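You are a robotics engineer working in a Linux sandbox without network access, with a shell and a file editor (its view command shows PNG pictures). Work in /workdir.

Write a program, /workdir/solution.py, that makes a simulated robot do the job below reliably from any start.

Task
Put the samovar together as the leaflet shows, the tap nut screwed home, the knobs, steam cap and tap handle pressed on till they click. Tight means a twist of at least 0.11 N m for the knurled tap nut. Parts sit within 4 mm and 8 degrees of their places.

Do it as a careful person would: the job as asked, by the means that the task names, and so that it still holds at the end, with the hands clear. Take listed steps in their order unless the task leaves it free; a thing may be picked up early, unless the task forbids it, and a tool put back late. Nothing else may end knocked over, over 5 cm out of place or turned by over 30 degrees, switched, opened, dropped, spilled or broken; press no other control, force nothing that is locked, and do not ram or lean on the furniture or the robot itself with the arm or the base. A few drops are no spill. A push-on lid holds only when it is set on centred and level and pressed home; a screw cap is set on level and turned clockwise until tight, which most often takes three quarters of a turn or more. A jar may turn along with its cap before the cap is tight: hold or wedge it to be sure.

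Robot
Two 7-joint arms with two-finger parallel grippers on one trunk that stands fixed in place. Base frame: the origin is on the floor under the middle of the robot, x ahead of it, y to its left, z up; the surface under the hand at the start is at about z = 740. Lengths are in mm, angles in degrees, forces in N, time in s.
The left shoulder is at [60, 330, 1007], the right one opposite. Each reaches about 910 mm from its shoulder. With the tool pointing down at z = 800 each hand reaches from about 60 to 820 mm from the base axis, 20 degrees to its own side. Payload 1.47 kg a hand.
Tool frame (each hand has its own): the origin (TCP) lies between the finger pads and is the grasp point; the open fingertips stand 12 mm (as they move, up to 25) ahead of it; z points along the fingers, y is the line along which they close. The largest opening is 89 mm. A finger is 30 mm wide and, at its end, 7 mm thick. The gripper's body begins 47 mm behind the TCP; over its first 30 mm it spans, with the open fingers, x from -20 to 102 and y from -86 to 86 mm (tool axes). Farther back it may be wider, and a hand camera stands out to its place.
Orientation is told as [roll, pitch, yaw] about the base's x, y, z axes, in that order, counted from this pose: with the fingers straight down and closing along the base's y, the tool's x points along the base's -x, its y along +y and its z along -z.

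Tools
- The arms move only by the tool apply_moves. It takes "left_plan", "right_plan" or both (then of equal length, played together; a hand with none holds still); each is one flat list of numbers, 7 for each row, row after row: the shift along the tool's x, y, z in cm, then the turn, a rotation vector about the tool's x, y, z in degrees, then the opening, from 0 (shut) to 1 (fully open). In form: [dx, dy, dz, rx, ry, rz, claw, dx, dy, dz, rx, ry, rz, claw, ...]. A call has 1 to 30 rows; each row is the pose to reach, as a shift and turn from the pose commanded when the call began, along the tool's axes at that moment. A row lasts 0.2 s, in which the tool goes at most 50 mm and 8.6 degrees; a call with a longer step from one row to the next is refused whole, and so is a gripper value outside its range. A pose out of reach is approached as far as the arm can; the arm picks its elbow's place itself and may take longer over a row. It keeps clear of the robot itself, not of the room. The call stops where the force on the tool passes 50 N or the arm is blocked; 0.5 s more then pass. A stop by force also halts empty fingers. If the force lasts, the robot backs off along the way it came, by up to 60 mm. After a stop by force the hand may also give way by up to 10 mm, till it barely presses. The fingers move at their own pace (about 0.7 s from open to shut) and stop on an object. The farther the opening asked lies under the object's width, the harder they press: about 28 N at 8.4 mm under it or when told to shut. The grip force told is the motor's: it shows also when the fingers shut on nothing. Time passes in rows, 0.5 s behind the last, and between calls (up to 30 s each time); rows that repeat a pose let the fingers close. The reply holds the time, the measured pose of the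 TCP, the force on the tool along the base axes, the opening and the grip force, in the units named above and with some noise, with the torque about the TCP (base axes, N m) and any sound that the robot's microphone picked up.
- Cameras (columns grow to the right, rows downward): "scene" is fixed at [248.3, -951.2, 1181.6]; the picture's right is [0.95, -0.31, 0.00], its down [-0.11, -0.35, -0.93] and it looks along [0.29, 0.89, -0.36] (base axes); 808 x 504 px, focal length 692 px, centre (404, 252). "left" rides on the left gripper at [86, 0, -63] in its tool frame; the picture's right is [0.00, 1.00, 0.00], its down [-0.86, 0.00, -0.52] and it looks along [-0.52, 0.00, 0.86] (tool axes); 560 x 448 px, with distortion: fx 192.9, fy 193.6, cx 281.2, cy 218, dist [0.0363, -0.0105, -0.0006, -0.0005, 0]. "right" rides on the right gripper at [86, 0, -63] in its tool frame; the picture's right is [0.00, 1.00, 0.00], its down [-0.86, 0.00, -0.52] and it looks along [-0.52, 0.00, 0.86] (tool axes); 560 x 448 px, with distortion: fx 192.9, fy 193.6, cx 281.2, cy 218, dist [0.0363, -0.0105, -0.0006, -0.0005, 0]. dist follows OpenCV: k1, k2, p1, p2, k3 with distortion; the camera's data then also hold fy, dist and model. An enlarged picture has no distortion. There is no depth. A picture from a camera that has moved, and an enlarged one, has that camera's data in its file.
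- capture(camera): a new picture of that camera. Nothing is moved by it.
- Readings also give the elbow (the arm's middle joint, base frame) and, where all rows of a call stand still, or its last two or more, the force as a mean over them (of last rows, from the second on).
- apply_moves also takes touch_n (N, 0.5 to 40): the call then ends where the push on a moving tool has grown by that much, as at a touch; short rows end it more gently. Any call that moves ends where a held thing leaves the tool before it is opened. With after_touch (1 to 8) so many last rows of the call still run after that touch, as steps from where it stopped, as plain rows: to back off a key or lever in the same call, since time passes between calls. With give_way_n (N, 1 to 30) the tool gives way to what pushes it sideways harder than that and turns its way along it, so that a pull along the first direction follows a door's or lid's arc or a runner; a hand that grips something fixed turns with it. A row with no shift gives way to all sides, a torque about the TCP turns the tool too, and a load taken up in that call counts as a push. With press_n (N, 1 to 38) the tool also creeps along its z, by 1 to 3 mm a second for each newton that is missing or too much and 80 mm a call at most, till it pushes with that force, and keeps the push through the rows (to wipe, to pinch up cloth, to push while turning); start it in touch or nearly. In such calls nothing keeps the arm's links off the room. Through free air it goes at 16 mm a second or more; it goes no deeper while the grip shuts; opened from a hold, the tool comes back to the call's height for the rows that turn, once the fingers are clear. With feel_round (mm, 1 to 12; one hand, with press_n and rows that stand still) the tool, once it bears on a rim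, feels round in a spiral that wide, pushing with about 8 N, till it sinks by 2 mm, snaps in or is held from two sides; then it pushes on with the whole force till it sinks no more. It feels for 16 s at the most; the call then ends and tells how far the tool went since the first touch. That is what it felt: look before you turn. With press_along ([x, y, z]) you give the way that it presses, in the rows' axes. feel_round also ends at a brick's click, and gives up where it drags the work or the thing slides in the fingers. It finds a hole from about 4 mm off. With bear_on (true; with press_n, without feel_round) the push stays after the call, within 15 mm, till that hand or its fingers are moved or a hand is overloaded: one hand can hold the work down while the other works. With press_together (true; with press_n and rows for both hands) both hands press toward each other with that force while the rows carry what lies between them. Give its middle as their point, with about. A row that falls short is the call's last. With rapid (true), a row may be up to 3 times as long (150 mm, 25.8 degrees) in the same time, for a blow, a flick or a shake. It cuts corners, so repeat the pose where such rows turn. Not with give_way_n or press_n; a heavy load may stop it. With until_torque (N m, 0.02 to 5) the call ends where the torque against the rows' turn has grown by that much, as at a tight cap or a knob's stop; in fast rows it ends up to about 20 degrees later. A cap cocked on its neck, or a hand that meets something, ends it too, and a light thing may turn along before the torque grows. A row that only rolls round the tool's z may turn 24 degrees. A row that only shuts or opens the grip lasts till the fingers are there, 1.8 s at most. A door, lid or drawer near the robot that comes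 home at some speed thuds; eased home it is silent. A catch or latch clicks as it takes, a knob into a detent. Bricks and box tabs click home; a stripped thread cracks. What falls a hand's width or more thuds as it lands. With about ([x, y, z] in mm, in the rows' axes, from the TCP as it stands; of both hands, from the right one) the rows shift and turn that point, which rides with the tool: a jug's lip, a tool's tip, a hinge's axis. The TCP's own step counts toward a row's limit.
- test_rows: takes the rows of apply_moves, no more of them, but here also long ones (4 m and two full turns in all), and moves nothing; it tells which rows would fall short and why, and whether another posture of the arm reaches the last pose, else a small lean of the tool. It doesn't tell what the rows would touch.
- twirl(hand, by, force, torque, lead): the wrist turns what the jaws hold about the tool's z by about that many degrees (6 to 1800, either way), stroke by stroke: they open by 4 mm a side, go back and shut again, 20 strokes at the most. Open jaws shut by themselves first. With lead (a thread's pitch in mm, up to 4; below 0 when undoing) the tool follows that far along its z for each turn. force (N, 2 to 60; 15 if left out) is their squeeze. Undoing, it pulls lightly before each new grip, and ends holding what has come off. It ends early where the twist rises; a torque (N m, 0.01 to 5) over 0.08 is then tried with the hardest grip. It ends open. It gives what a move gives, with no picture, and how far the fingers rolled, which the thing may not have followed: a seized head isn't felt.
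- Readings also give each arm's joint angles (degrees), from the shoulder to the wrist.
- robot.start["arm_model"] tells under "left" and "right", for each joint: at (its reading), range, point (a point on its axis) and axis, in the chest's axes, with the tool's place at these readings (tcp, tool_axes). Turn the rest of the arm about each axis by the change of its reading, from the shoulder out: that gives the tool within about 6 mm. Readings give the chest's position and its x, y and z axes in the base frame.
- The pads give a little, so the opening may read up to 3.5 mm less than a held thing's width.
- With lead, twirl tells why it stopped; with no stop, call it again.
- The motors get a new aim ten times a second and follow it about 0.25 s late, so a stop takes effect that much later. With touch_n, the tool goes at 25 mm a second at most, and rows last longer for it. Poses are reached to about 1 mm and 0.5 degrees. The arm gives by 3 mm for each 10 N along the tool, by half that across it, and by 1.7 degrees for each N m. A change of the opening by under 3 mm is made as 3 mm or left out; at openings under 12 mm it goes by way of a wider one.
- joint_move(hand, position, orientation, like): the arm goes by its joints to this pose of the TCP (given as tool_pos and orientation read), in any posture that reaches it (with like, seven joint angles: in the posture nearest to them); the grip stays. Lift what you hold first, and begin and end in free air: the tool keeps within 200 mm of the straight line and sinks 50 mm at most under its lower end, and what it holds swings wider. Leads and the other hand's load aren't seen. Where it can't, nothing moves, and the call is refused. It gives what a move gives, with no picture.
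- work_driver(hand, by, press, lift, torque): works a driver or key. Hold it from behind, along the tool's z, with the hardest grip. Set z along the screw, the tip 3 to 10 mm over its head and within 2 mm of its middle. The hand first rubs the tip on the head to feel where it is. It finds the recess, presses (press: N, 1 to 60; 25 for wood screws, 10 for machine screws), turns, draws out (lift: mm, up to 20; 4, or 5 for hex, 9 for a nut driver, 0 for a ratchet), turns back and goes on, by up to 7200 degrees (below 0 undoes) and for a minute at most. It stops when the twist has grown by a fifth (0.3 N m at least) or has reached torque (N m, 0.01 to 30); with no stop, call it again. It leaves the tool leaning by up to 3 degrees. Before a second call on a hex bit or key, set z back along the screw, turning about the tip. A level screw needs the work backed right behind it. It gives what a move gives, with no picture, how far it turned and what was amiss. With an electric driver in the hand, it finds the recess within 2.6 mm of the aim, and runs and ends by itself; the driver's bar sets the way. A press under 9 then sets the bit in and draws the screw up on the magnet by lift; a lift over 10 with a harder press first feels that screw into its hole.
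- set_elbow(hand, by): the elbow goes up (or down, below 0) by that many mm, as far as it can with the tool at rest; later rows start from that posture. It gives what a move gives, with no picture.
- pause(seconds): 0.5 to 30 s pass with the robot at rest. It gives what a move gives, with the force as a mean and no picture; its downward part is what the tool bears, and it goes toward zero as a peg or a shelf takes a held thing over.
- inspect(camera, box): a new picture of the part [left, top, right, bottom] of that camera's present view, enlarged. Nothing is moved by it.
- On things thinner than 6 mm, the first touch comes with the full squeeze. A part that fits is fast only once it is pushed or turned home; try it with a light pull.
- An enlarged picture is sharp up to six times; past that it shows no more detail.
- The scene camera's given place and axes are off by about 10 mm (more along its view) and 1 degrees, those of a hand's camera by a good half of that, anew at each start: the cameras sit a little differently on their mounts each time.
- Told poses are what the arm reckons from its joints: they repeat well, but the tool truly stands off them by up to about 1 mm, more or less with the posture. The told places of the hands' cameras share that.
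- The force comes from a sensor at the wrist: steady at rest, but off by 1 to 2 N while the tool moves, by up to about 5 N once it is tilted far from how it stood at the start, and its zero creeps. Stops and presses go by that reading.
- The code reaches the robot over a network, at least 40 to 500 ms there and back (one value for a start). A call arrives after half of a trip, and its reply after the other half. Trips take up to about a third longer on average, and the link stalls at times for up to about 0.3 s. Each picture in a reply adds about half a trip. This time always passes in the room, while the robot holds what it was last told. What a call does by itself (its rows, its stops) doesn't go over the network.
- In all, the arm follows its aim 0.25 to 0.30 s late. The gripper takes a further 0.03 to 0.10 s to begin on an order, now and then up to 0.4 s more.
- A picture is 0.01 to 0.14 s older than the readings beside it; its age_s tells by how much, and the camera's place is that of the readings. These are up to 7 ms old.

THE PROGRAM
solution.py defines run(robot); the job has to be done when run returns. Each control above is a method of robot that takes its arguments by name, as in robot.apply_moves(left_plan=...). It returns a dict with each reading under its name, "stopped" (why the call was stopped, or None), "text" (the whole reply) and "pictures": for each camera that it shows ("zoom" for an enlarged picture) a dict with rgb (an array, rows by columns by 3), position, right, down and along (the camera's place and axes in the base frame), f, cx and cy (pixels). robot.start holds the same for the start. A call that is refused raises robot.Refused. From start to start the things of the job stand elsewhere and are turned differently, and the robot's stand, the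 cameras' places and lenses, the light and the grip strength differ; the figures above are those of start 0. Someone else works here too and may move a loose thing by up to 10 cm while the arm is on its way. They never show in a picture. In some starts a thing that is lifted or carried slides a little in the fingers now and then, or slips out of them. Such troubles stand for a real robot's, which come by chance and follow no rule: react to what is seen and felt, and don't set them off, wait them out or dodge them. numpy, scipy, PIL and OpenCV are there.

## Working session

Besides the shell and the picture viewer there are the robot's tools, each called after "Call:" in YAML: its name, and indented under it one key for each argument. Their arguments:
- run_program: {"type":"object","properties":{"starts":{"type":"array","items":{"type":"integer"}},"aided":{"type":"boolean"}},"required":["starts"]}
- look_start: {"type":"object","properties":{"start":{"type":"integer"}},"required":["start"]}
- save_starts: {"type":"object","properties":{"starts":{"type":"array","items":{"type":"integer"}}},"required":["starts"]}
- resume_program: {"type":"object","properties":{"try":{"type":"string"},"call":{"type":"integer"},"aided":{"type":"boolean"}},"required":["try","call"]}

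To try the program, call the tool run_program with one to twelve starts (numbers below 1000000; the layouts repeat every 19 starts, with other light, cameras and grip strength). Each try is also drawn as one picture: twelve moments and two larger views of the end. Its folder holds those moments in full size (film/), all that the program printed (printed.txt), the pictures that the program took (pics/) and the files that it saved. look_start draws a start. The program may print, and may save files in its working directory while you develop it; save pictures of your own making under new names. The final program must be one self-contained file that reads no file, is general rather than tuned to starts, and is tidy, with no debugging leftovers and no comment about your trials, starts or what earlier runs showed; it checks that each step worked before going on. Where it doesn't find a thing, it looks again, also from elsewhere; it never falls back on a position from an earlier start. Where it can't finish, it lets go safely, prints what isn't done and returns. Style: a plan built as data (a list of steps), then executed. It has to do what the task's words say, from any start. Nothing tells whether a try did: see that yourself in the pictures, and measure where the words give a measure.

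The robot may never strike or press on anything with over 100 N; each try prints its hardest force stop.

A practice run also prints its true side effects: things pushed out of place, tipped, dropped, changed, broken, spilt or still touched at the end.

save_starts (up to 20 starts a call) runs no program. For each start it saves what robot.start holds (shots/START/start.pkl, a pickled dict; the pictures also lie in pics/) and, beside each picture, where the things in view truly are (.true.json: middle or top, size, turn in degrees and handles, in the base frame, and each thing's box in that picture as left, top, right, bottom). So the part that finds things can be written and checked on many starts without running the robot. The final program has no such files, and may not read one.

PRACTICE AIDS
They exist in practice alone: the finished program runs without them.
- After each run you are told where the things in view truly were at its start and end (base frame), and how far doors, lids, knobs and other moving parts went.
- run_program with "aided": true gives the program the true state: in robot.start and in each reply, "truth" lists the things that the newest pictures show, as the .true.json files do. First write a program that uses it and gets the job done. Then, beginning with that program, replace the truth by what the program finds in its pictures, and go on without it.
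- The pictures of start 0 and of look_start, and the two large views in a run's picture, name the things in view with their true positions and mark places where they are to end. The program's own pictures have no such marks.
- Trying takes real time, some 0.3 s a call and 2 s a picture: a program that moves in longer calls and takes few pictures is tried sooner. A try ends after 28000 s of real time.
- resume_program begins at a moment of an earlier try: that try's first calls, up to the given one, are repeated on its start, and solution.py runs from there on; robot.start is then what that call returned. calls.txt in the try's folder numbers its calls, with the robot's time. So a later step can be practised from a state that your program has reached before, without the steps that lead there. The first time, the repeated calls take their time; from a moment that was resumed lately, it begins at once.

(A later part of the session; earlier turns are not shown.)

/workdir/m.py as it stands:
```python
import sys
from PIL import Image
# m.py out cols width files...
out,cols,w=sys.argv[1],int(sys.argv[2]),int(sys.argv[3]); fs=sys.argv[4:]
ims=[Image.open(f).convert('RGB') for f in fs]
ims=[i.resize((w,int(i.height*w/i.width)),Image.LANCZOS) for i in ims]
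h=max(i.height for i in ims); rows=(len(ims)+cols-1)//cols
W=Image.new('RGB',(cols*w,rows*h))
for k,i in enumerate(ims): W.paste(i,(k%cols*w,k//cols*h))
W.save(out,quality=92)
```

```bash
cd /workdir && cat build.py && cat dev/f.sh && ls dev && cat dev/plan2.py && cat dev/ed.py
```

```text
# build.py [clean] | [main.py [run_dir call]]
import sys,glob,pickle,base64,re
s=''.join(open(f).read() for f in sorted(glob.glob('/workdir/src/*.py'))); a=sys.argv[1:]
if a!=['clean']:
    s+=open('/workdir/dev/debug.py').read()
    if len(a)>1:
        st=pickle.load(open(f'/workdir/runs/{a[1]}/rec.pkl','rb'))[0]
        for p in st['pictures'].values(): p['rgb']=p['rgb'].shape
        s+='STATE=%r,%r\n'%(base64.b64encode(open(f'/workdir/runs/{a[1]}/state{a[2]}.pkl','rb').read()),base64.b64encode(pickle.dumps(st)))
    if a: s+=open(a[0]).read()
compile(s,'solution.py','exec'); open('/workdir/solution.py','w').write(s)
f () 
{ 
    W=175 ./lg $1 $2 $3 | sed -E 's/ j7 [-0-9.]+//; s/\{.press_n[^}]*\}/FEEL/; s/ w [0-9.]+ [0-9.]+//; s/see ([a-z_]+) ([a-z ]+) ([0-9.]+) \[[^]]*\]/\1 \3/'
}
body.py
debug.py
drops.py
dv.py
ed.py
elbow.py
f.sh
frames.pkl
held.py
main.py
meas.py
moved.py
plan2.py
plantest.py
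prof0.py
replay.py
sb.py
seat.py
slidetest.py
span.py
state.pkl
svtest.py
xlib.py
# offline planner on really surveyed benches: plan2.py run_dir...
src=open('/workdir/dev/plantest.py').read().replace('A=world(s)','A=loadstate(s)'); exec(src)
def sub(p,a,b):
    p='/workdir/'+p; s=open(p).read(); assert s.count(a)==1,(p,a,s.count(a)); open(p,'w').write(s.replace(a,b))
def span(p,a,z,b):
    "replace from a up to (not including) z; z=None: to the end"
    p='/workdir/'+p; s=open(p).read(); assert s.count(a)==1,(p,a,s.count(a)); i=s.index(a); j=len(s) if z is None else s.index(z,i+1); open(p,'w').write(s[:i]+b+s[j:])
```

```bash
cd /workdir && export OMP_NUM_THREADS=1 && cat dev/plantest.py && cat dev/dv.py && cat dev/debug.py
```

```text
exec(open('/workdir/dev/dv.py').read())
class R: Refused=ValueError
def world(s):
    R.start=pickle.load(open(f'/workdir/shots/{s}/start.pkl','rb')); A=Assembly(R); b=A.bench; T={}
    for f in glob.glob(f'/workdir/shots/{s}/pics/*.true.json'):
        for q in json.load(open(f))['things']: T[q['name'],tuple(q['centre'])]=q
    rails=[q['centre'] for q in T.values() if 'grip' in q['name'] and q['centre'][2]>753.5]
    xs=[q['centre'] for q in T.values() if TN.get(q['name']) not in LARGE_PARTS+('body',None)]
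    rails=rails or [np.median(xs,0)+[-95,95,0]]; r=rails[0]; y=min((r[1]-95,r[1]-40),key=lambda y:abs(y-(np.max(xs,0)[1]+np.min(xs,0)[1])/2)) if len(rails)<2 else min(p[1] for p in rails)-40
    b.trays=[pose((r[0]+95,y+610,740)),pose((r[0]+95,y,740))]; b.fittings.frame=b.trays[1]@pose(FITTINGS_AT)
    for tray in b.trays:
        g=carry(tray,grid(200,4)); b.fixtures.append(g[np.abs(beyond_tray(tray,g)+3)<3]+8*EZ)
    for q in T.values():
        if q['name'] not in TN: continue
        t=next(t for t in b.things if t.name==TN[q['name']] and t.frame is None)
        Rm=turn(EZ,q['yaw'])@turn(EX,90 if t.name=='grip' else q['tilt'])
        t.frame=pose(q['centre'],Rm)@pose(-(t.shape.centre if t.name!='body' else np.array([0,-54,75]))); b.ground(t)
    for t in b.things:
        if t.frame is None:
            if t.name!='steam cap': print('  (no truth for',t.name,')')
            t.frame=pose((0,0,0)); t.frame=pose(b.free_spots(t,b.trays[t.name not in LARGE_PARTS][:3,3])[0])
    return A
def d(tool): return '%.0f'%(angle_between(tool[:3,2],-EZ)*np.sign(tool[2,0]+1e-9))
if __name__=='__main__':
  for s in sys.argv[1:]:
    A=world(s); b=A.bench; out=[]; t0=time.time()
    def pick(tr):
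        thing=tr.thing; tr.hand.held=thing; b.parked={h for h in b.hands if h is not tr.hand}
        if tr.cost>4.5 or thing.name=='tap handle': out.append(f'{thing.name}:{tr.hand.side[0]}{tr.cost:.0f}({d(thing.frame@tr.grasp)},{d(tr.goal@tr.grasp)})')
    def put(hand,goal):
        t=hand.held; out.append('>%.0f'%np.linalg.norm(t.frame[:2,3]-goal[:2,3])); t.frame=goal; hand.held=None
        if t.lean<15: t.frame=restings(t,np.r_[t.frame[:2,3],b.floor(t.centre)],15)[0]
    def bring(step,hand,goal): hand.held.frame=goal; hand.held=None
    def work(step,thing):
        h,tool=plan_work(b,thing,*((3,37,STROKE) if step.fasten=='screw' else (thing.shape.height,0.)))
        if d(tool) not in('0','-0'): out.append(f'{step.fasten} {thing.name}:{h.side[0]}({d(tool)})')
    A.pick,A.put_down,A.bring,A.click,A.screw=pick,put,bring,work,work
    A.set_in=A.let_go=A.check=A.get_clear=lambda *a:None; b.study=lambda *a:True; ATTEMPTS=1
    try:
        for st in PLAN: A.do(st)
    except Trouble as e: out.append('FAIL '+str(e))
    print(s,'%.0fs'%(time.time()-t0),b.body.frame[:2,3].round(),round(heading(-b.body.frame[:3,1])),' '.join(out),flush=True)
import pickle,glob,sys,time,json
for _f in sorted(glob.glob('/workdir/src/*.py')): exec(compile(open(_f).read(),_f,'exec'))
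np.set_printoptions(suppress=True,precision=2,linewidth=200)
_a=np.arctan2(.5171,.8559)
NOM=pose([86.2,0,-63.4],np.array([[0,1,0],[-np.cos(_a),0,-np.sin(_a)],[-np.sin(_a),0,np.cos(_a)]]).T)
def draw(view,things,S=1,gamma=.7):
    im=(255*(view.rgb/255.)**gamma).astype('u1'); im=cv2.resize(im,None,fx=S,fy=S,interpolation=cv2.INTER_CUBIC)
    for t in things:
        P,n,o=view.edges_of(t,things)
        for q,oo in zip((view.pixels(P)+.5)*S-.5,o): cv2.circle(im,(int(q[0]*16),int(q[1]*16)),14,(0,255,0) if oo else (255,0,255),-1,cv2.LINE_AA,4)
    return im
def sheet(ims,cols,out='/workdir/v/a.jpg',w=None):
    if w: ims=[cv2.resize(i,(w,int(i.shape[0]*w/i.shape[1])),interpolation=cv2.INTER_AREA) for i in ims]
    H=max(i.shape[0] for i in ims); W=max(i.shape[1] for i in ims)
    A=np.zeros((H*((len(ims)+cols-1)//cols),W*cols,3),'u1')
    for k,i in enumerate(ims): A[k//cols*H:k//cols*H+i.shape[0],k%cols*W:k%cols*W+i.shape[1]]=i
    cv2.imwrite(out,A[...,::-1],[1,90])
NAMES={'copper drip bowl':'bowl','tap cone':'cone','wooden handle grip':'grip','copper fire tube':'tube','charcoal basket':'basket','samovar lid':'lid','samovar crown':'crown','china teapot':'teapot','tea strainer':'strainer','china teapot lid':'potlid','knurled tap nut':'nut','tap handle':'handle','black lid knob':'knob','samovar body':'body'}
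TN={'copper drip bowl':'drip bowl','tap cone':'tap cone','wooden handle grip':'grip','copper fire tube':'fire tube','charcoal basket':'basket','samovar lid':'lid','samovar crown':'crown','china teapot':'teapot','tea strainer':'strainer','china teapot lid':'teapot lid','knurled tap nut':'tap nut','tap handle':'tap handle','black lid knob':'knob','samovar body':'body'}
def mkview(d):
    v=View.__new__(View); vars(v).update(d); v.mount=Mount(**{'balance':np.ones(3),**d['mount']})
    if 'png' in d: v.rgb=cv2.imdecode(d['png'],1); v.size=np.array(v.rgb.shape[1::-1]); v.wobble=np.zeros(6)
    v.tones=cv2.GaussianBlur(5*(v.rgb+np.float32(10))**0.7,(0,0),0.9); v._edge_distances=v._colours=None; return v
def loadsv(s):
    D=pickle.load(open(f'/tmp/sv{s}.pkl','rb')); D['views']=[[mkview(v) for v in vs] for vs in D['views']]
    D['things']=[Thing(n,SHAPES[n],f) for n,f in D['things'] if f is not None]; return D
def loadpk(f):
    d=pickle.load(open(f,'rb')); v=mkview(d); return v,Thing(d['name'],SHAPES[d['name']],d['after']),[Thing(n,SHAPES[n],f) for n,f in d['others']],d
def crop(v,c,half,things=(),W=200):
    S=3; im=draw(v,things,S); p=v.pixels(np.array(c,float))*S; h=half*v.scale(np.array(c,float))*S
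    return cv2.warpAffine(im,np.array([[W/2/h,0,W/2-p[0]*W/2/h],[0,W/2/h,W/2-p[1]*W/2/h]]),(W,W))
def loadstate(d,call=None):
    class R: Refused=ValueError
    d='/workdir/runs/'+d; R.start=pickle.load(open(d+'/rec.pkl','rb'))[0]; A=Assembly(R); b=A.bench
    call=call or min(int(f.split('state')[-1][:-4]) for f in glob.glob(d+'/state*.pkl')); S=pickle.load(open(f'{d}/state{call}.pkl','rb'))
    for t,s in zip(b.things+[b.fittings],S['things']): t.frame,t.seated,t.astray=s
    vars(b).update(S['bench']); b.parked={h for h in b.hands if h.side in S['parked']}
    for h,x in zip(b.hands,S['hands']): vars(h.mount).update(x['mount']); h.opening=x['opening']; h.reply=x['reply']
    return A
def topview(b,x0=150,x1=950,y0=-560,y1=560,S=1):
    im=np.full((int((x1-x0)*S),int((y1-y0)*S),3),255,'u1'); P=b.cloud(); P=P[np.argsort(P[:,2])]
    C=cv2.applyColorMap(np.clip(np.sqrt(np.maximum(P[:,2]-740,0))*16,0,255).astype('u1')[:,None],cv2.COLORMAP_TURBO)[:,0,::-1]
    for p,c in zip(P,C): cv2.circle(im,(int((y1-p[1])*S),int((x1-p[0])*S)),1,c.tolist(),-1)
    return im
def zooms(d):
    "call number -> picture loader"
    d='/workdir/runs/'+d; rec=pickle.load(open(d+'/rec.pkl','rb'))[1]
    fs=sorted(glob.glob(d+'/pics/*_zoom.json'),key=lambda f:int(f.split('/')[-1].split('_')[0])); ins=[r for r in rec if r[1]=='inspect']
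    return {r[0]:(f,r[2]['camera'],r[3].get('truth')) for r,f in zip(ins,fs)}
def zpic(z):
    p=json.load(open(z[0])); p['rgb']=cv2.imread(z[0][:-4]+'png')[...,::-1]; return p
def bodyviews(d):
    A=loadstate(d); b=A.bench; Z=zooms(d); c0=min(int(f.split('state')[-1][:-4]) for f in glob.glob('/workdir/runs/'+d+'/state*.pkl'))
    import re
    c=[int(re.match(r'\[(\d+)',l)[1]) for l in open('/workdir/runs/'+d+'/log.txt') if 'search body' in l][0]
    cs=[k for k in Z if k<=c][-8:]; h=b.hands[Z[cs[0]][1]=='right']
    tr=[q for k in cs for q in Z[k][2] or [] if q['name']=='samovar body']
    return A,[View(stitched([zpic(Z[k]) for k in cs[i:i+4]]),h.mount,88.8) for i in (0,4)],tr[0] if tr else None


# ======== development wrapper (not part of the final program)
import pickle, time, sys, base64, traceback
np.set_printoptions(suppress=True, precision=2, linewidth=200)
class DBG: rec=[]; calls=0; t0=time.time(); f=None; n=0; truth=None; A=None; t=0
def log(*a):
    if DBG.f is None: DBG.f=open('log.txt','w')
    print(f'[{DBG.calls} {DBG.t:.0f}s r{time.time()-DBG.t0:.0f}]',*a,file=DBG.f,flush=True)
TN={'copper drip bowl':'drip bowl','tap cone':'tap cone','wooden handle grip':'grip','copper fire tube':'fire tube','charcoal basket':'basket','samovar lid':'lid','samovar crown':'crown','china teapot':'teapot','tea strainer':'strainer','china teapot lid':'teapot lid','knurled tap nut':'tap nut','tap handle':'tap handle','black lid knob':'knob','samovar body':'body'}
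class Spy:
    def __init__(s,r): s.r=r; s.start=r.start; s.Refused=r.Refused
    def __getattr__(s,n):
        def f(**k):
            r=getattr(s.r,n)(**k); DBG.calls+=1; DBG.t=r.get('t',DBG.t)
            if r.get('truth'): DBG.truth=r['truth']
            DBG.rec.append((DBG.calls,n,k,{a:b for a,b in r.items() if a!='pictures'}))
            if n not in('inspect','capture'):
                h='left' if 'left_plan' in k or k.get('hand')=='left' else 'right'
                ex=[l for l in r['text'].split('\n') if not l.startswith(('left_','right_','chest','t:')) and 'joints allow' not in l]
                o={a:(b if np.isscalar(b) else '.') for a,b in k.items() if not a.endswith('_plan')}
                if h+'_tool_pos' in r: log('   ',h[0],len(k.get(h+'_plan',[]))//7,o or '',r[h+'_tool_pos'],r[h+'_orientation'],'F',r[h+'_contact_force'],'Tz',r[h+'_wrist_torque'][2],'w',r[h+'_gripper_width'],r[h+'_grip_force'],'j7',r[h+'_joint angles'][6],'|'.join(ex))
                else: log('   ',n,'|'.join(ex))
            return r
        return f
def draw(view,things,gamma=.7):
    im=(255*(view.rgb/255.)**gamma).astype('u1')
    for t in things[0]:
        P,n,o=view.edges_of(t,things[1])
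        for q,oo in zip(view.pixels(P),o): cv2.circle(im,(int(q[0]*16),int(q[1]*16)),14,(0,255,0) if oo else (255,0,255),-1,cv2.LINE_AA,4)
    return im
def terr(t):
    c=t.centre if t.name!='body' else carry(t.frame,[0,-54,75])
    L=[(c-q['centre'],q['tilt'],q['yaw']) for q in DBG.truth or [] if TN.get(q['name'])==t.name]
    return min(L,key=lambda e:np.linalg.norm(e[0]),default='')
_settle=settle
def settle(thing,views,spread,others=(),**k):
    b=thing.frame; s=_settle(thing,views,spread,others,**k); who=sys._getframe(1).f_code.co_name
    if who!='search':
        DBG.n+=1; name=f'o{DBG.calls:03d}_{DBG.n}_{who}_{thing.name.replace(" ","")}'
        log('  see',who,thing.name,round(s,2),'moved',difference(thing.frame,b),'at',thing.frame[:3,3],'lean %.1f'%thing.lean,'err',terr(thing))
        cv2.imwrite(name+'.jpg',draw(views[-1],([thing],others))[...,::-1])
        v=views[-1]; pickle.dump(dict(png=cv2.imencode('.jpg',v.rgb,[1,97,cv2.IMWRITE_JPEG_SAMPLING_FACTOR,cv2.IMWRITE_JPEG_SAMPLING_FACTOR_444])[1],f=v.f,middle=v.middle,told=v.told,mount=vars(v.mount),opening=v.opening,name=thing.name,before=b,after=thing.frame,spread=spread,k=k,others=[(o.name,o.frame) for o in others],truth=DBG.truth),open(name+'.pk','wb'))
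    return s
_search=search
def search(thing,*a):
    r=_search(thing,*a); log('  search',thing.name,np.array([x[0] for x in r[:4]]),*((r[0][1][:3,3],'lean %.0f'%thing.at(r[0][1]).lean,terr(thing.at(r[0][1]))) if r else ())); return r
_pt=plan_transfer
def plan_transfer(bench,thing,*a,**k):
    return _pt(bench,thing,*a,**k)
def snapshot(tag):
    b=DBG.A.bench
    S=dict(things=[(t.frame,t.seated,t.astray) for t in b.things+[b.fittings]],bench={k:v for k,v in vars(b).items() if k not in('things','hands','body','parked','fittings')},parked=[h.side for h in b.parked],calls=DBG.calls,
       hands=[dict(mount=vars(h.mount),opening=h.opening,reply={k:v for k,v in h.reply.items() if k not in('pictures','truth')}) for h in b.hands])
    pickle.dump(S,open(f'state{DBG.calls}.pkl','wb')); log('== state',tag)
def restore(robot,path,start):
    S=pickle.loads(base64.b64decode(path)); st=pickle.loads(base64.b64decode(start))
    for p in st['pictures'].values(): p['rgb']=np.zeros(p['rgb'],'u1')
    robot.start=st; A=DBG.A=Assembly(robot); b=A.bench; DBG.calls=S['calls']
    for t,s in zip(b.things+[b.fittings],S['things']): t.frame,t.seated,t.astray=s
    vars(b).update(S['bench']); b.parked={h for h in b.hands if h.side in S['parked']}
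    for h,d in zip(b.hands,S['hands']):
        vars(h.mount).update(d['mount']); h.opening=d['opening']; h.reply=d['reply']
    return A
def _wrap(name):
    g=getattr(Assembly,name)
    def f(self,*a,**k):
        DBG.A=self
        if name=='do': snapshot(a[0].part); log('mounts',*[difference(h.mount.error,pose()) for h in self.bench.hands]) if a[0] is PLAN[0] else 0
        if name=='pick': w=a[0]; log('  plan',w.thing.name,w.hand.side,'cost %.1f tilt %.0f>%.0f open %.0f'%(w.cost,*[angle_between((f@w.grasp)[:3,2],-EZ)*np.sign((f@w.grasp)[2,0]) for f in (w.thing.frame,w.goal)],w.opening),'to',w.goal[:3,3])
        if name=='follow_slide': h0=a[0].hold
        try: r=g(self,*a,**k)
        except self.troubles as e:
            if name in('place','click','screw','put_by','prepare'): log('!! trouble in',name,e)
            raise
        if name=='set_in': log('  set',a[0].part,'proud %.2f'%self.proud(a[0],a[1].held))
        if name=='follow_slide' and h0 is not a[0].hold: c=pose(a[0].held.shape.centre); log('!  slid',a[0].held.name,difference(a[0].hold@c,h0@c))
        return r
    setattr(Assembly,name,f)
for _n in ('do','pick','set_in','place','click','screw','put_by','prepare','follow_slide'): _wrap(_n)
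_run=run
def run(robot):
    start=robot.start
    try: main(Spy(robot))
    except Exception: log(traceback.format_exc()); print(traceback.format_exc()[-900:])
    if DBG.A: snapshot('end')
    pickle.dump((start,DBG.rec),open('rec.pkl','wb'))
def main(robot): _run(robot)
```

```bash
cd /workdir && source dev/f.sh && f 017_start57 236 300 | head -80
```

```text
[236] r 14 [565.8,100.7,939.4] [-0.1,0.2,178.0] F [-0.1,0.3,-0.5] 
[237] r 3 t8.0 [566.6,101.2,910.2] [-0.1,0.2,178.0] F [0.2,0.2,-0.4] 
[238] follow_slide 0.86 at [569.62 100.82 870.71] lean 7.6 err (([0.81,-0.11,3.9]),0,178.0)
[238] see_base 0.69 at [564.44 103.09 806.] lean 0.0 err (([-0.56,-0.91,0.]),0,52.0)
[239] r 12 t3.0 [565.8,102.4,886.2] [-0.1,0.2,178.0] F [0.3,0.4,0.4] TOUCH12
[239] set tap handle proud -0.43
[240] r 1 [565.8,102.4,886.2] [-0.1,0.2,178.0] F [0.4,0.3,0.0] 
[241] r 3 [566.0,101.7,916.4] [-0.1,0.2,178.0] F [0.4,0.2,-0.3] 
[242] check 0.95 at [565.57 102.03 842.43] lean 0.3 err (([0.66,-0.93,-0.2]),0,178.0)
[243] r 1 [565.9,102.1,918.5] [-0.1,0.2,178.0] F [0.0,0.2,-0.3] 
[244] r 3 [564.9,103.5,920.2] [-0.1,0.2,178.0] F [0.4,0.3,-0.1] 
[245] r 5 t3.0 [564.8,103.4,909.3] [-0.1,0.2,178.0] F [0.1,0.2,0.3] TOUCH5
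[246] r 4 [565.0,103.4,908.9] [-0.3,0.5,178.0] F [0.2,0.2,5.9] 
[247] r 4 [565.8,104.3,908.9] [-0.6,0.7,178.0] F [-0.5,0.1,12.2] 
[248] r 4 [566.6,104.5,908.3] [-0.7,0.9,178.0] F [-0.6,0.0,16.7] 
[249] r 4 [567.6,105.2,907.9] [-1.0,1.3,178.0] F [-0.4,0.1,22.1] 
[250] r 4 [567.7,105.5,907.1] [-1.1,1.5,178.0] F [-1.3,-0.6,26.9] heard: snap
[251] r 4 [564.5,103.9,934.4] [-0.1,0.2,178.0] F [0.2,0.1,-0.3] 
[251] == state grip
[251] plan grip right cost 5.6 tilt -0>15 open 82 to [666.35 12.77 870.]
[252] r 14 [407.3,-170.9,843.6] [0.0,-0.1,-120.4] F [0.3,0.6,-0.1] 
[253] r 4 t8.0 [406.5,-170.3,790.5] [0.0,-0.2,-120.4] F [0.5,0.6,-0.2] 
[254] pick 0.46 at [375.45 -163.68 752.83] lean 89.8 err (([0.94,0.22,-2.08]),25,-120.0)
[255] r 3 t8.0 [407.6,-170.8,769.1] [0.2,0.2,-121.4] F [0.4,0.5,0.0] 
[256] r 1 [407.8,-170.5,769.6] [-0.1,0.4,-121.5] F [-0.5,0.2,3.3] 
[257] pick 0.36 at [377.06 -162.94 752.83] lean 89.8 err (([1.63,1.08,-2.08]),25,-120.0)
[258] r 2 [407.6,-170.8,783.9] [0.0,0.4,-121.4] F [0.4,0.5,-0.4] 
[259] r 1 [408.0,-170.0,810.2] [-0.1,0.2,-121.5] F [0.3,0.6,-0.5] 
[260] r 15 [670.0,-19.0,931.5] [-0.4,15.7,177.9] F [0.1,0.3,-0.4] 
[261] r 3 t8.0 [670.2,-19.1,910.7] [-0.5,15.0,177.9] F [0.4,0.7,-0.1] 
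[262] follow_slide 0.54 at [666.07 11.17 894.94] lean 90.1 err (([2.22,-0.82,-0.1]),40,-179.0)
[262] ! slid grip [-0.26 -0. -2.87 0.05 -0. -0.]
[262] see_base 0.54 at [560.56 -15.73 740.] lean 0.0 err (([0.52,-0.77,0.]),0,178.0)
[263] r 14 t3.0 [670.3,-20.2,898.1] [-0.5,15.0,177.4] F [0.5,0.6,0.3] TOUCH10
[264] r 8 t8.0 [670.4,-19.6,890.7] [-0.5,14.9,177.3] F [0.1,1.2,0.7] TOUCH8
[265] follow_slide 0.44 at [666.87 11.03 875.87] lean 90.1 err (([2.62,-0.94,-0.15]),40,-178.0)
[266] r 7 t5.0 [670.7,-19.7,890.6] [-0.7,14.7,177.6] F [-1.0,2.4,-0.1] TOUCH6
[267] r 7 t5.0 [670.4,-19.5,890.9] [-0.1,15.0,177.3] F [-1.0,3.0,-0.8] Tz 0.04 TOUCH6
[268] r 7 t5.0 [671.0,-19.8,891.7] [-0.4,14.8,177.7] F [-1.4,2.5,-0.8] Tz 0.05 TOUCH5
[269] r 7 t5.0 [670.7,-19.8,891.1] [-0.5,15.0,177.3] F [-0.3,1.8,-0.6] TOUCH6
[270] r 7 t5.0 [670.7,-19.8,890.7] [-0.5,15.0,177.3] F [0.3,0.9,0.2] TOUCH7
[271] r 7 t5.0 [670.7,-19.8,890.7] [-0.6,14.9,177.3] F [0.1,1.5,0.4] TOUCH7
[272] r 4 [670.2,-21.7,907.8] [-0.5,15.0,177.3] F [0.3,0.5,-0.4] 
[273] follow_slide 0.52 at [666.04 8.99 892.15] lean 90.1 err (([2.89,-0.99,-0.93]),40,-178.0)
[273] see_base 0.53 at [560.44 -15.5 740.] lean 0.0 err (([-0.84,0.47,0.]),0,178.0)
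[274] r 11 t3.0 [671.2,-19.6,899.2] [-0.1,15.3,177.9] F [-0.4,0.6,-0.6] TOUCH6
[275] r 8 t8.0 [670.6,-19.8,890.3] [-0.9,15.0,177.9] F [0.3,0.7,0.2] TOUCH8
[276] follow_slide 0.42 at [665.7 10.94 877.52] lean 90.5 err (([3.03,-1.05,2.22]),40,-178.0)
[277] r 7 t5.0 [671.2,-19.6,890.8] [-0.1,14.9,177.6] F [-0.8,0.3,0.3] TOUCH6
[278] r 7 t5.0 [670.0,-20.1,890.7] [-0.3,15.0,177.6] F [-0.2,0.3,0.3] TOUCH7
[279] r 7 t5.0 [671.2,-17.9,890.5] [-0.3,15.0,177.6] F [0.0,-0.1,-0.1] TOUCH7
[280] r 8 t5.0 [670.2,-20.1,890.7] [-0.3,15.0,177.6] F [0.6,0.6,0.2] TOUCH6
[281] r 7 t5.0 [670.5,-18.5,890.2] [-0.7,14.8,177.7] F [1.1,0.3,0.5] Tz -0.04 TOUCH6
[282] r 7 t5.0 [670.4,-20.1,890.1] [-0.7,14.8,177.8] F [0.4,1.0,0.3] TOUCH7
[283] r 4 [670.5,-20.8,907.9] [-0.2,15.1,177.4] F [0.3,0.6,-0.5] 
[284] follow_slide 0.51 at [666.65 9.73 892.58] lean 89.8 err (([2.42,-0.24,-0.33]),40,-178.0)
[284] see_base 0.52 at [560.55 -15.42 740.] lean 0.0 err (([-0.67,0.55,0.]),0,178.0)
[285] r 11 t3.0 [670.5,-19.2,890.6] [-0.2,15.1,177.9] F [-0.1,0.4,0.2] TOUCH10
[286] r 5 t8.0 [671.1,-20.2,890.1] [-1.0,14.8,177.4] F [0.2,0.5,-0.2] TOUCH5
[287] follow_slide 0.46 at [667.56 10.27 881.25] lean 90.5 err (([3.55,-0.71,4.97]),40,-178.0)
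[288] r 7 t5.0 [671.3,-19.9,891.8] [-0.5,14.6,177.9] F [-3.9,-0.3,0.5] Tz 0.12 TOUCH5
[289] r 8 t5.0 [670.2,-18.6,890.2] [-0.1,14.9,177.5] F [0.1,0.7,0.5] TOUCH8
[290] r 6 t5.0 [671.0,-18.2,890.2] [-0.1,14.9,177.5] F [0.0,0.0,-0.3] TOUCH5
[291] r 7 t5.0 [670.6,-20.5,890.1] [-0.9,14.8,177.6] F [-0.5,2.6,0.1] TOUCH6
[292] r 7 t5.0 [670.3,-19.7,890.2] [-0.4,15.0,177.4] F [1.2,-0.1,0.0] Tz -0.03 TOUCH7
[293] r 7 t5.0 [671.0,-20.3,890.1] [-0.4,15.0,177.5] F [0.1,0.7,0.2] TOUCH6
[294] r 5 [671.1,-20.4,907.4] [-0.3,15.0,177.5] F [0.2,0.6,-0.5] 
[294] !! trouble in place the grip does not go into its place
[295] r 5 t10.0 [671.5,-20.5,928.4] [-0.4,15.0,177.5] F [0.0,0.8,-0.5] Tz -0.03 
[296] r 10 [582.0,-212.5,856.9] [-0.3,15.1,162.7] F [0.2,0.9,-0.4] Tz -0.03 
[297] r 4 t8.0 [582.0,-212.7,783.6] [-0.3,15.1,162.7] F [0.0,0.6,-0.6] 
[298] follow_slide 0.39 at [585.91 -181.88 767.7] lean 90.0 err (([1.95,-1.56,-1.29]),39,167.0)
[299] r 5 t2.5 [582.4,-213.1,770.6] [-0.3,15.1,162.7] F [0.0,0.6,0.1] TOUCH5
[300] r 1 [582.4,-213.1,770.6] [-0.3,15.1,162.7] F [0.0,0.8,-0.2] 
```

```bash
cd /workdir && export OMP_NUM_THREADS=1 && ls runs/017_start57/o26* && python3 m.py v/a.jpg 2 700 runs/017_start57/o257*jpg runs/017_start57/o262*jpg runs/017_start57/o265*jpg; grep -n -i "fork\|grip" src/b_parts.py; grep -h "plan grip" runs/01[567]_*/log.txt | awk '{print $7,$8,$9,$10,$11,$12}' | sort | uniq -c | sort -k7 | tail -50
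```

```text
runs/017_start57/o262_34_follow_slide_grip.jpg
runs/017_start57/o262_34_follow_slide_grip.pk
runs/017_start57/o262_35_see_base_body.jpg
runs/017_start57/o262_35_see_base_body.pk
runs/017_start57/o265_36_follow_slide_grip.jpg
runs/017_start57/o265_36_follow_slide_grip.pk
8:FORK_X, FORK_Y, FORK_Z = 104.5, 27.0, 130.0
16:def fork(side, y):
18:            *[rod((side * x, y, 127), (side * x, y, 137), 1.9, BRASS) for x in (FORK_X - 5.8, FORK_X + 5.8)]]
37:        *[lathe for side, y in product((-1, 1), (-FORK_Y, FORK_Y)) for lathe in fork(side, y)]),
44:    "grip": Shape(Lathe([(0, 9), (6.6, 9), (8.9, 13), (8.9, 49), (6.6, 53), (0, 53)], COPPER, crease=50.0),
      1 cost 7.1 tilt 18>18 open 38
      2 cost 1.1 tilt 0>0 open 38
      2 cost 2.1 tilt 0>0 open 38
      2 cost 2.2 tilt -0>-1 open 38
      1 cost 0.9 tilt 0>0 open 40
      1 cost 1.7 tilt -0>-1 open 40
      1 cost 1.9 tilt -0>-0 open 40
      1 cost 2.0 tilt 0>-0 open 40
      1 cost 2.2 tilt -0>-0 open 40
      1 cost 2.2 tilt 0>0 open 40
      1 cost 2.3 tilt -0>-0 open 40
      1 cost 2.7 tilt 0>2 open 40
      1 cost 2.8 tilt 0>-1 open 40
      1 cost 3.0 tilt -0>-1 open 40
      1 cost 3.0 tilt 0>-0 open 40
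      1 cost 3.2 tilt -0>1 open 40
      2 cost 1.9 tilt -0>-1 open 40
      1 cost 8.6 tilt -0>-1 open 76
      1 cost 10.1 tilt -18>-3 open 82
      1 cost 10.3 tilt -18>-3 open 82
      1 cost 4.7 tilt -0>-30 open 82
      1 cost 4.7 tilt 0>-0 open 82
      1 cost 5.0 tilt -0>-0 open 82
      1 cost 5.0 tilt 0>-0 open 82
      1 cost 5.1 tilt -0>0 open 82
      1 cost 5.2 tilt 0>0 open 82
      1 cost 5.5 tilt -0>0 open 82
      1 cost 5.5 tilt 0>-0 open 82
      1 cost 5.6 tilt -0>15 open 82
      1 cost 6.6 tilt 0>30 open 82
      1 cost 7.1 tilt 0>-30 open 82
      1 cost 7.5 tilt 10>-5 open 82
      1 cost 7.6 tilt -0>-30 open 82
      1 cost 9.2 tilt -10>5 open 82
      1 cost 9.3 tilt -18>-3 open 82
      1 cost 9.9 tilt -18>-3 open 82
      2 cost 9.5 tilt -18>-3 open 82
      3 cost 9.4 tilt -18>-3 open 82
      4 cost 10.0 tilt -18>-3 open 82
      1 cost 10.0 tilt -18>-3 open 84
      1 cost 10.1 tilt -18>-3 open 84
      1 cost 4.7 tilt -0>-0 open 84
      1 cost 5.0 tilt -0>-0 open 84
      1 cost 6.1 tilt -0>-0 open 84
      1 cost 6.5 tilt 0>0 open 84
      1 cost 6.7 tilt 0>30 open 84
      1 cost 7.0 tilt -0>-0 open 84
      1 cost 7.1 tilt -0>15 open 84
      1 cost 9.8 tilt -18>-3 open 84
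      1 cost 9.9 tilt -18>-3 open 84
```

View /workdir/v/a.jpg

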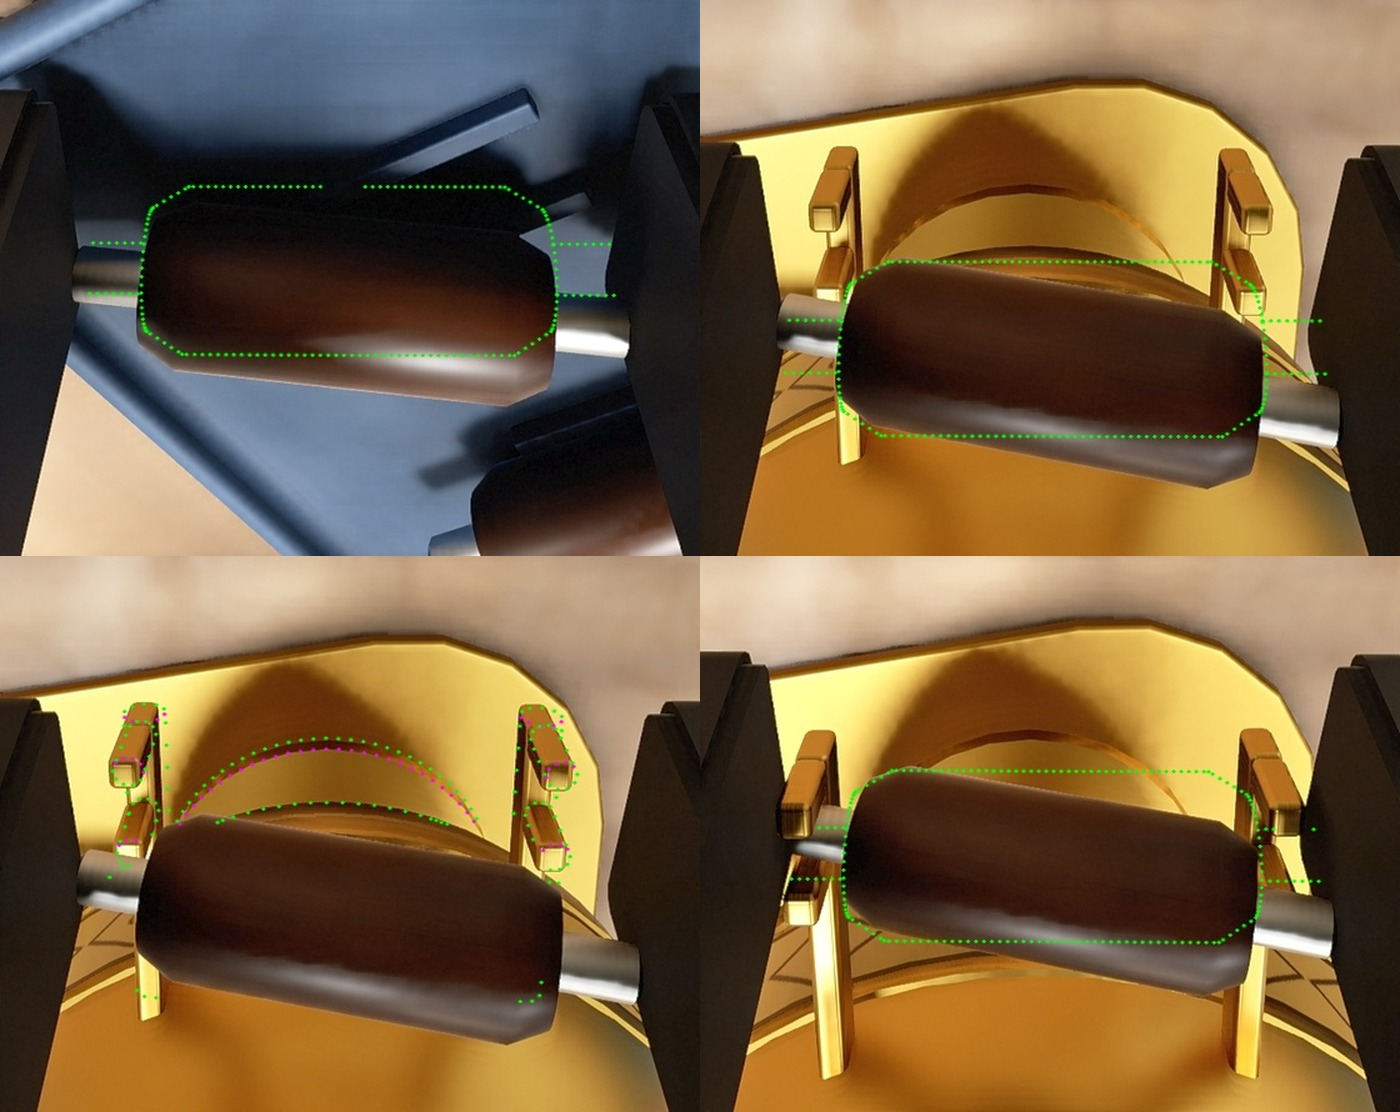

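```bash
cd /workdir && export OMP_NUM_THREADS=1; source dev/f.sh && f 017_start71 308 420 | grep -v "t5.0" | cut -c1-150 | head -70; grep -n "^def \|^class \|    def " src/c_vision.py src/d_search.py
```

```text
[308] r 16 [398.7,-275.0,840.0] [0.0,10.1,-170.6] F [0.1,0.6,-0.5] 
[310] r 16 [465.5,-308.2,840.4] [0.1,9.9,-60.8] F [0.1,0.6,0.2] 
[311] study 0.78 at [439.97 -236.82 749.27] lean 87.0 err (([0.43,0.42,1.91]),36,6.0)
[311] plan grip right cost 7.1 tilt 0>-30 open 82 to [746.37 -41.42 870.]
[312] r 17 [432.3,-268.4,796.7] [-0.1,-0.2,-173.5] F [0.0,0.4,0.0] 
[313] r 3 t8.0 [432.9,-269.1,789.3] [-0.1,-0.2,-173.4] F [0.0,0.6,0.0] 
[314] pick 0.8 at [439.74 -236.5 749.19] lean 87.1 err (([1.24,0.87,1.74]),36,6.0)
[315] r 3 t8.0 [433.0,-268.7,766.9] [0.0,-0.2,-171.9] F [0.2,0.6,0.0] 
[316] r 1 [433.1,-268.6,767.2] [0.0,-0.1,-171.9] F [0.2,0.6,0.1] 
[317] pick 0.87 at [438.53 -235.89 749.29] lean 87.6 err (([0.71,0.57,1.6]),35,8.0)
[318] r 2 [433.2,-268.9,782.3] [0.0,0.1,-171.9] F [0.0,0.4,-0.5] 
[319] r 1 [433.2,-269.2,803.4] [0.0,0.1,-171.9] F [0.0,0.3,-0.1] 
[320] r 17 [715.1,-40.0,924.0] [-1.3,-30.1,86.3] F [-0.2,0.7,-0.4] 
[321] r 3 t8.0 [714.5,-39.4,911.9] [-1.3,-30.1,86.3] F [-0.4,0.8,-0.3] Tz -0.04 
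[322] follow_slide 0.89 at [746.56 -40.25 892.28] lean 89.9 err (([0.58,-0.19,0.32]),65,-92.0)
[322] see_base 0.68 at [719.4 65.35 740.] lean 0.0 err (([0.42,1.93,0.]),0,-91.0)
[323] r 11 t3.0 [716.7,-38.2,901.2] [-1.3,-30.1,86.8] F [-0.2,1.1,0.3] Tz -0.04 TOUCH7
[324] r 7 t8.0 [715.6,-38.4,901.0] [-1.8,-30.0,87.1] F [-0.5,0.8,-0.1] Tz -0.04 TOUCH5
[325] follow_slide 0.84 at [747.79 -39.68 882.01] lean 90.2 err (([0.8 ,0.13,0.92]),65,-93.0)
[332] r 3 [716.1,-38.0,911.8] [-1.2,-30.1,86.8] F [-0.6,0.7,-0.4] Tz -0.06 
[333] follow_slide 0.82 at [747.66 -39.14 892.8] lean 89.6 err (([0.67,-0.32,1.01]),65,-95.0)
[333] ! slid grip [-0.54 0.04 -0.88 0.01 0.01 0.29]
[333] see_base 0.63 at [718.98 64.64 740.] lean 0.0 err (([-0. ,1.04,0.]),0,-91.0)
[334] r 12 t3.0 [715.6,-38.9,899.6] [-1.7,-30.0,87.1] F [-0.3,0.8,0.4] Tz -0.04 TOUCH8
[335] r 7 t8.0 [715.4,-38.8,899.2] [-1.7,-29.9,87.1] F [-0.2,0.7,-0.1] TOUCH5
[336] follow_slide 0.84 at [747.5 -39.71 880.52] lean 90.1 err (([0.51,0.17,0.5]),65,-95.0)
[343] r 3 [716.0,-40.0,910.5] [-1.9,-30.1,87.0] F [-0.2,0.9,-0.4] Tz -0.03 
[344] follow_slide 0.74 at [747.84 -41.3 892.65] lean 90.2 err (([-0.15,-0.34,0.53]),65,-95.0)
[344] see_base 0.66 at [719.21 65.11 740.] lean 0.0 err (([0.24,1.72,0.]),0,-91.0)
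[345] r 11 t3.0 [716.3,-38.7,898.5] [-1.3,-30.2,87.1] F [-0.4,1.2,0.6] Tz -0.04 TOUCH8
[346] r 7 t8.0 [714.9,-38.5,898.3] [-1.8,-30.1,86.9] F [-0.2,0.6,-0.2] Tz -0.03 TOUCH6
[347] follow_slide 0.78 at [746.87 -40.33 880.19] lean 90.0 err (([-0.11,-0.3 ,0.19]),65,-96.0)
[354] r 4 [715.2,-38.7,910.2] [-1.0,-30.2,86.9] F [-0.2,0.6,-0.7] Tz -0.03 
[354] !! trouble in place the grip does not go into its place
[355] r 5 t10.0 [716.2,-39.0,930.9] [-1.1,-30.2,86.9] F [-0.3,0.8,-0.5] Tz -0.04 
[356] r 6 [625.5,-50.2,915.1] [-0.7,-30.0,86.6] F [-0.7,0.9,-0.6] Tz -0.06 
[357] r 6 t8.0 [625.8,-50.7,782.9] [-1.0,-30.1,86.9] F [-0.2,0.7,-0.3] 
[358] follow_slide 0.73 at [657.6 -51.57 764.26] lean 89.4 err (([0.61,0.28,0.58]),65,-97.0)
[359] r 5 t2.5 [627.1,-50.2,767.9] [-1.0,-30.1,86.9] F [-0.3,0.8,-0.1] TOUCH5
[360] r 1 [627.1,-50.2,767.9] [-1.0,-30.1,86.9] F [-0.1,0.7,-0.3] 
[361] r 3 [626.9,-50.5,797.4] [-1.0,-30.1,86.8] F [-0.6,1.2,-0.3] Tz -0.05 
[362] r 3 [626.2,-50.8,920.6] [-1.0,-30.1,86.9] F [-0.4,0.8,-0.4] Tz -0.03 
[363] r 8 [621.6,-5.7,938.2] [-0.2,9.9,96.2] F [0.2,0.2,-0.4] 
[364] r 3 t8.0 [622.9,-5.0,931.6] [-0.2,9.9,96.2] F [0.0,0.6,0.2] 
[366] r 16 [585.4,-70.6,840.8] [0.1,9.7,-153.6] F [-0.1,0.7,-0.1] 
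[368] r 17 [660.1,-84.4,913.4] [0.2,10.3,-44.0] F [-0.3,0.7,0.1] 
[369] study 0.79 at [658.8 -51.57 749.4] lean 89.0 err (([-0.07,0.22,0.96]),56,-95.0)
[369] plan grip right cost 7.6 tilt -0>-30 open 82 to [747.09 -40.26 870.]
[370] r 20 [637.3,-66.5,907.5] [-1.0,-2.7,156.6] F [-0.1,0.9,0.4] 
[371] r 12 [627.0,-60.5,907.0] [-0.2,-0.2,84.8] F [-0.1,0.4,0.0] 
[372] r 5 t8.0 [626.2,-59.4,786.9] [0.1,0.4,84.9] F [0.1,0.5,-0.3] 
[373] pick 0.91 at [659.15 -50.93 748.83] lean 90.0 err (([0.25,0.48,-0.18]),56,-95.0)
[374] r 3 t8.0 [628.0,-59.4,765.0] [0.0,-0.1,85.4] F [0.1,0.3,-0.1] 
[375] r 1 [627.9,-59.4,765.3] [0.0,-0.1,85.4] F [0.1,0.4,-0.1] 
[376] pick 0.94 at [659.96 -49.62 749.] lean 90.1 err (([-0. ,0.87,-0.07]),56,-93.0)
[377] r 2 [627.6,-59.7,780.1] [0.0,-0.1,85.4] F [0.1,0.5,-0.3] 
[378] r 4 [627.9,-60.4,910.2] [0.0,-0.1,85.3] F [-0.1,0.1,-0.2] 
[379] r 6 [715.6,-55.9,911.6] [1.5,-30.5,86.3] F [-0.2,0.6,-0.5] 
[380] r 3 t8.0 [714.9,-57.0,901.3] [1.1,-29.8,86.5] F [-0.4,0.8,0.1] Tz -0.03 
[381] follow_slide 0.92 at [747.35 -39.92 892.52] lean 90.1 err (([0.37,0.91,0.47]),86,-90.0)
[381] see_base 0.54 at [719.44 64.21 740.] lean 0.0 err (([0.46,0.64,0.]),0,-91.0)
[382] r 12 t3.0 [716.9,-56.8,887.4] [1.1,-29.8,86.6] F [-0.2,1.0,0.4] Tz 0.05 TOUCH10
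[383] r 6 t8.0 [715.5,-56.8,887.6] [1.0,-29.7,86.2] F [0.4,2.7,0.7] Tz 0.04 TOUCH6
[384] follow_slide 0.91 at [748.11 -40.24 879.39] lean 90.2 err (([0.13,0.76,0.27]),86,-88.0)
[391] r 3 [715.1,-58.4,900.2] [1.2,-29.8,86.5] F [-0.4,0.7,-0.5] Tz -0.03 
[392] follow_slide 0.94 at [747.15 -41.2 891.65] lean 89.9 err (([0.15,1.47,-0.3]),86,-88.0)
[392] see_base 0.54 at [719.25 64.69 740.] lean 0.0 err (([0.27,0.96,-0.]),0,-91.0)
[393] r 11 t3.0 [716.7,-57.1,887.1] [1.2,-29.8,86.7] F [0.3,1.1,-0.1] Tz 0.08 TOUCH9
[394] r 6 t8.0 [716.7,-57.1,887.1] [1.1,-29.8,86.7] F [-0.4,1.0,0.4] Tz 0.19 TOUCH6
[395] follow_slide 0.94 at [748.83 -39.92 878.65] lean 89.8 err (([-0.16,0.71,-0.26]),86,-87.0)
src/c_vision.py:7:class Thing:
src/c_vision.py:16:    def centre(self):
src/c_vision.py:20:    def lean(self):
src/c_vision.py:24:    def cloud(self):
src/c_vision.py:27:    def at(self, frame):
src/c_vision.py:31:def told_camera(picture):
src/c_vision.py:37:class Mount:
src/c_vision.py:44:def stitched(pictures):
src/c_vision.py:62:class View:
src/c_vision.py:65:    def __init__(self, picture, mount, opening):
src/c_vision.py:76:    def tool(self):
src/c_vision.py:80:    def camera(self):
src/c_vision.py:84:    def eye(self):
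src/c_vision.py:87:    def pixels(self, points):
src/c_vision.py:91:    def rays(self, pixels):
src/c_vision.py:95:    def on_level(self, pixels, height):
src/c_vision.py:99:    def holds(self, pixels, border=3):
src/c_vision.py:102:    def scale(self, point):
src/c_vision.py:106:    def behind_hand(self, points):
src/c_vision.py:113:    def sees(self, points, things):
src/c_vision.py:124:    def edges_of(self, thing, others=(), spacing=6.0):
src/c_vision.py:133:    def sample(self, image, pixels):
src/c_vision.py:137:    def colours(self, points):
src/c_vision.py:141:    def steps_across(self, pixels, normals, reach):
src/c_vision.py:157:    def edge_distances(self):
src/c_vision.py:176:    def colour_distance(self, points, colour):
src/c_vision.py:195:    def edge_support(self, points, normals, slack):
src/c_vision.py:203:def edge_rows(view, points, normals, pivot):
src/c_vision.py:212:def fit(things, views, spread, others=(), reaches=(2.0, 1.2, 0.7, 0.4), mount=None, pivot=None):
src/d_search.py:9:def blueness(view):
src/d_search.py:15:def tray_region(view, near):
src/d_search.py:28:def tray_border(view, near):
src/d_search.py:43:def beyond_tray(tray, points):
src/d_search.py:49:def fit_tray(views, middle):
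src/d_search.py:53:    def misses(x):
src/d_search.py:69:def likeness(thing, views, others=()):
src/d_search.py:88:def shift_scores(thing, views, shifts, step, others=()):
src/d_search.py:101:def grid(half, step, axes=(EX, EY)):
src/d_search.py:106:def yaws(half, step):
src/d_search.py:110:def settle(thing, views, spread, others=(), half=4.0, axes=(EX, EY), turns=(np.eye(3),), pivot=None):
src/d_search.py:125:def resting_ways(shape):
src/d_search.py:138:def search(thing, views, tilts, middle, half, floor, others):
src/d_search.py:180:def inside(thing, points):
```

```bash
cd /workdir && awk '/^def likeness/,0' src/c_vision.py; awk '/^def fit\(/,/^def likeness/' src/c_vision.py | head -70
```

```text
def fit(things, views, spread, others=(), reaches=(2.0, 1.2, 0.7, 0.4), mount=None, pivot=None):
    """Move the things until their edges lie on those in the views.

    spread tells how far they may be from where they are now, along and about the pivot's axes.
    With a mount, that camera's true place is fitted along with them.
    """
    pivots = [pose(thing.centre) if pivot is None else pivot for thing in things]
    expected = [inverse(about) @ thing.frame for about, thing in zip(pivots, things)]
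    moves = np.zeros((len(things), 6))
    slack = np.concatenate([*[spread] * len(things), *[[0.3] * 3 + [0.04] * 3 if mount else [1e-3] * 6] * len(views),
                            [8.0] * 3 + [0.8] * 3 if mount else [1e-3] * 6])
    for reach in reaches:
        matches = []
        for (i, thing), (j, view) in product(enumerate(things), enumerate(views)):
            points, normals, _ = view.edges_of(thing, others)
            if len(points) > 8:
                scale, pixels = view.scale(thing.centre), view.pixels(points)
                span = int(np.clip(reach * scale, 2, 40))
                offsets, weights = view.steps_across(pixels, normals, span)
                worth = min(1.0, 40 / len(points)) / (0.2 + (0.2 * scale) ** 2 + (span / 8) ** 2)
                matches.append((i, j, local(thing.frame, points), normals, span,
                                (pixels * normals).sum(1)[:, None] + offsets, worth * weights))
        for _ in range(5):
            normal = np.diag(slack ** -2.0)
            drift = np.concatenate([*moves, *[view.wobble * bool(mount) for view in views],
                                    difference(mount.error, pose()) if mount else np.zeros(6)])
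            push = -drift / slack ** 2
            for i, j, own, normals, span, found, weights in matches:
                view, points = views[j], carry(things[i].frame, own)
                misses = found - (view.pixels(points) * normals).sum(1)[:, None]
                trust = weights / (1 + (misses / (0.5 + span / 3)) ** 2) ** 2
                miss = np.take_along_axis(misses, trust.argmax(1)[:, None], 1)[:, 0]
                by_thing = edge_rows(view, points, normals, carry(pivots[i], moves[i, :3]))
                by_camera = -edge_rows(view, points, normals, view.eye)
                rows = np.c_[by_thing @ np.kron(np.eye(2), pivots[i][:3, :3]), by_camera,
                             by_camera @ np.kron(np.eye(2), view.told[:3, :3])]
                where = (6 * np.array([[i], [len(things) + j], [len(things) + len(views)]]) + range(6)).ravel()
                weighted = rows.T * trust.max(1)
                normal[np.ix_(where, where)] += weighted @ rows
                push[where] += weighted @ miss
            steps = np.linalg.solve(normal, push).reshape(-1, 6)
            moves += steps[:len(things)]
            for thing, about, move, frame in zip(things, pivots, moves, expected):
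                thing.frame = about @ nudged(pose(), move) @ frame
            if mount:
                for view, step in zip(views, steps[len(things):]):
                    view.wobble = view.wobble + step
                mount.error = nudged(mount.error, steps[-1])
```

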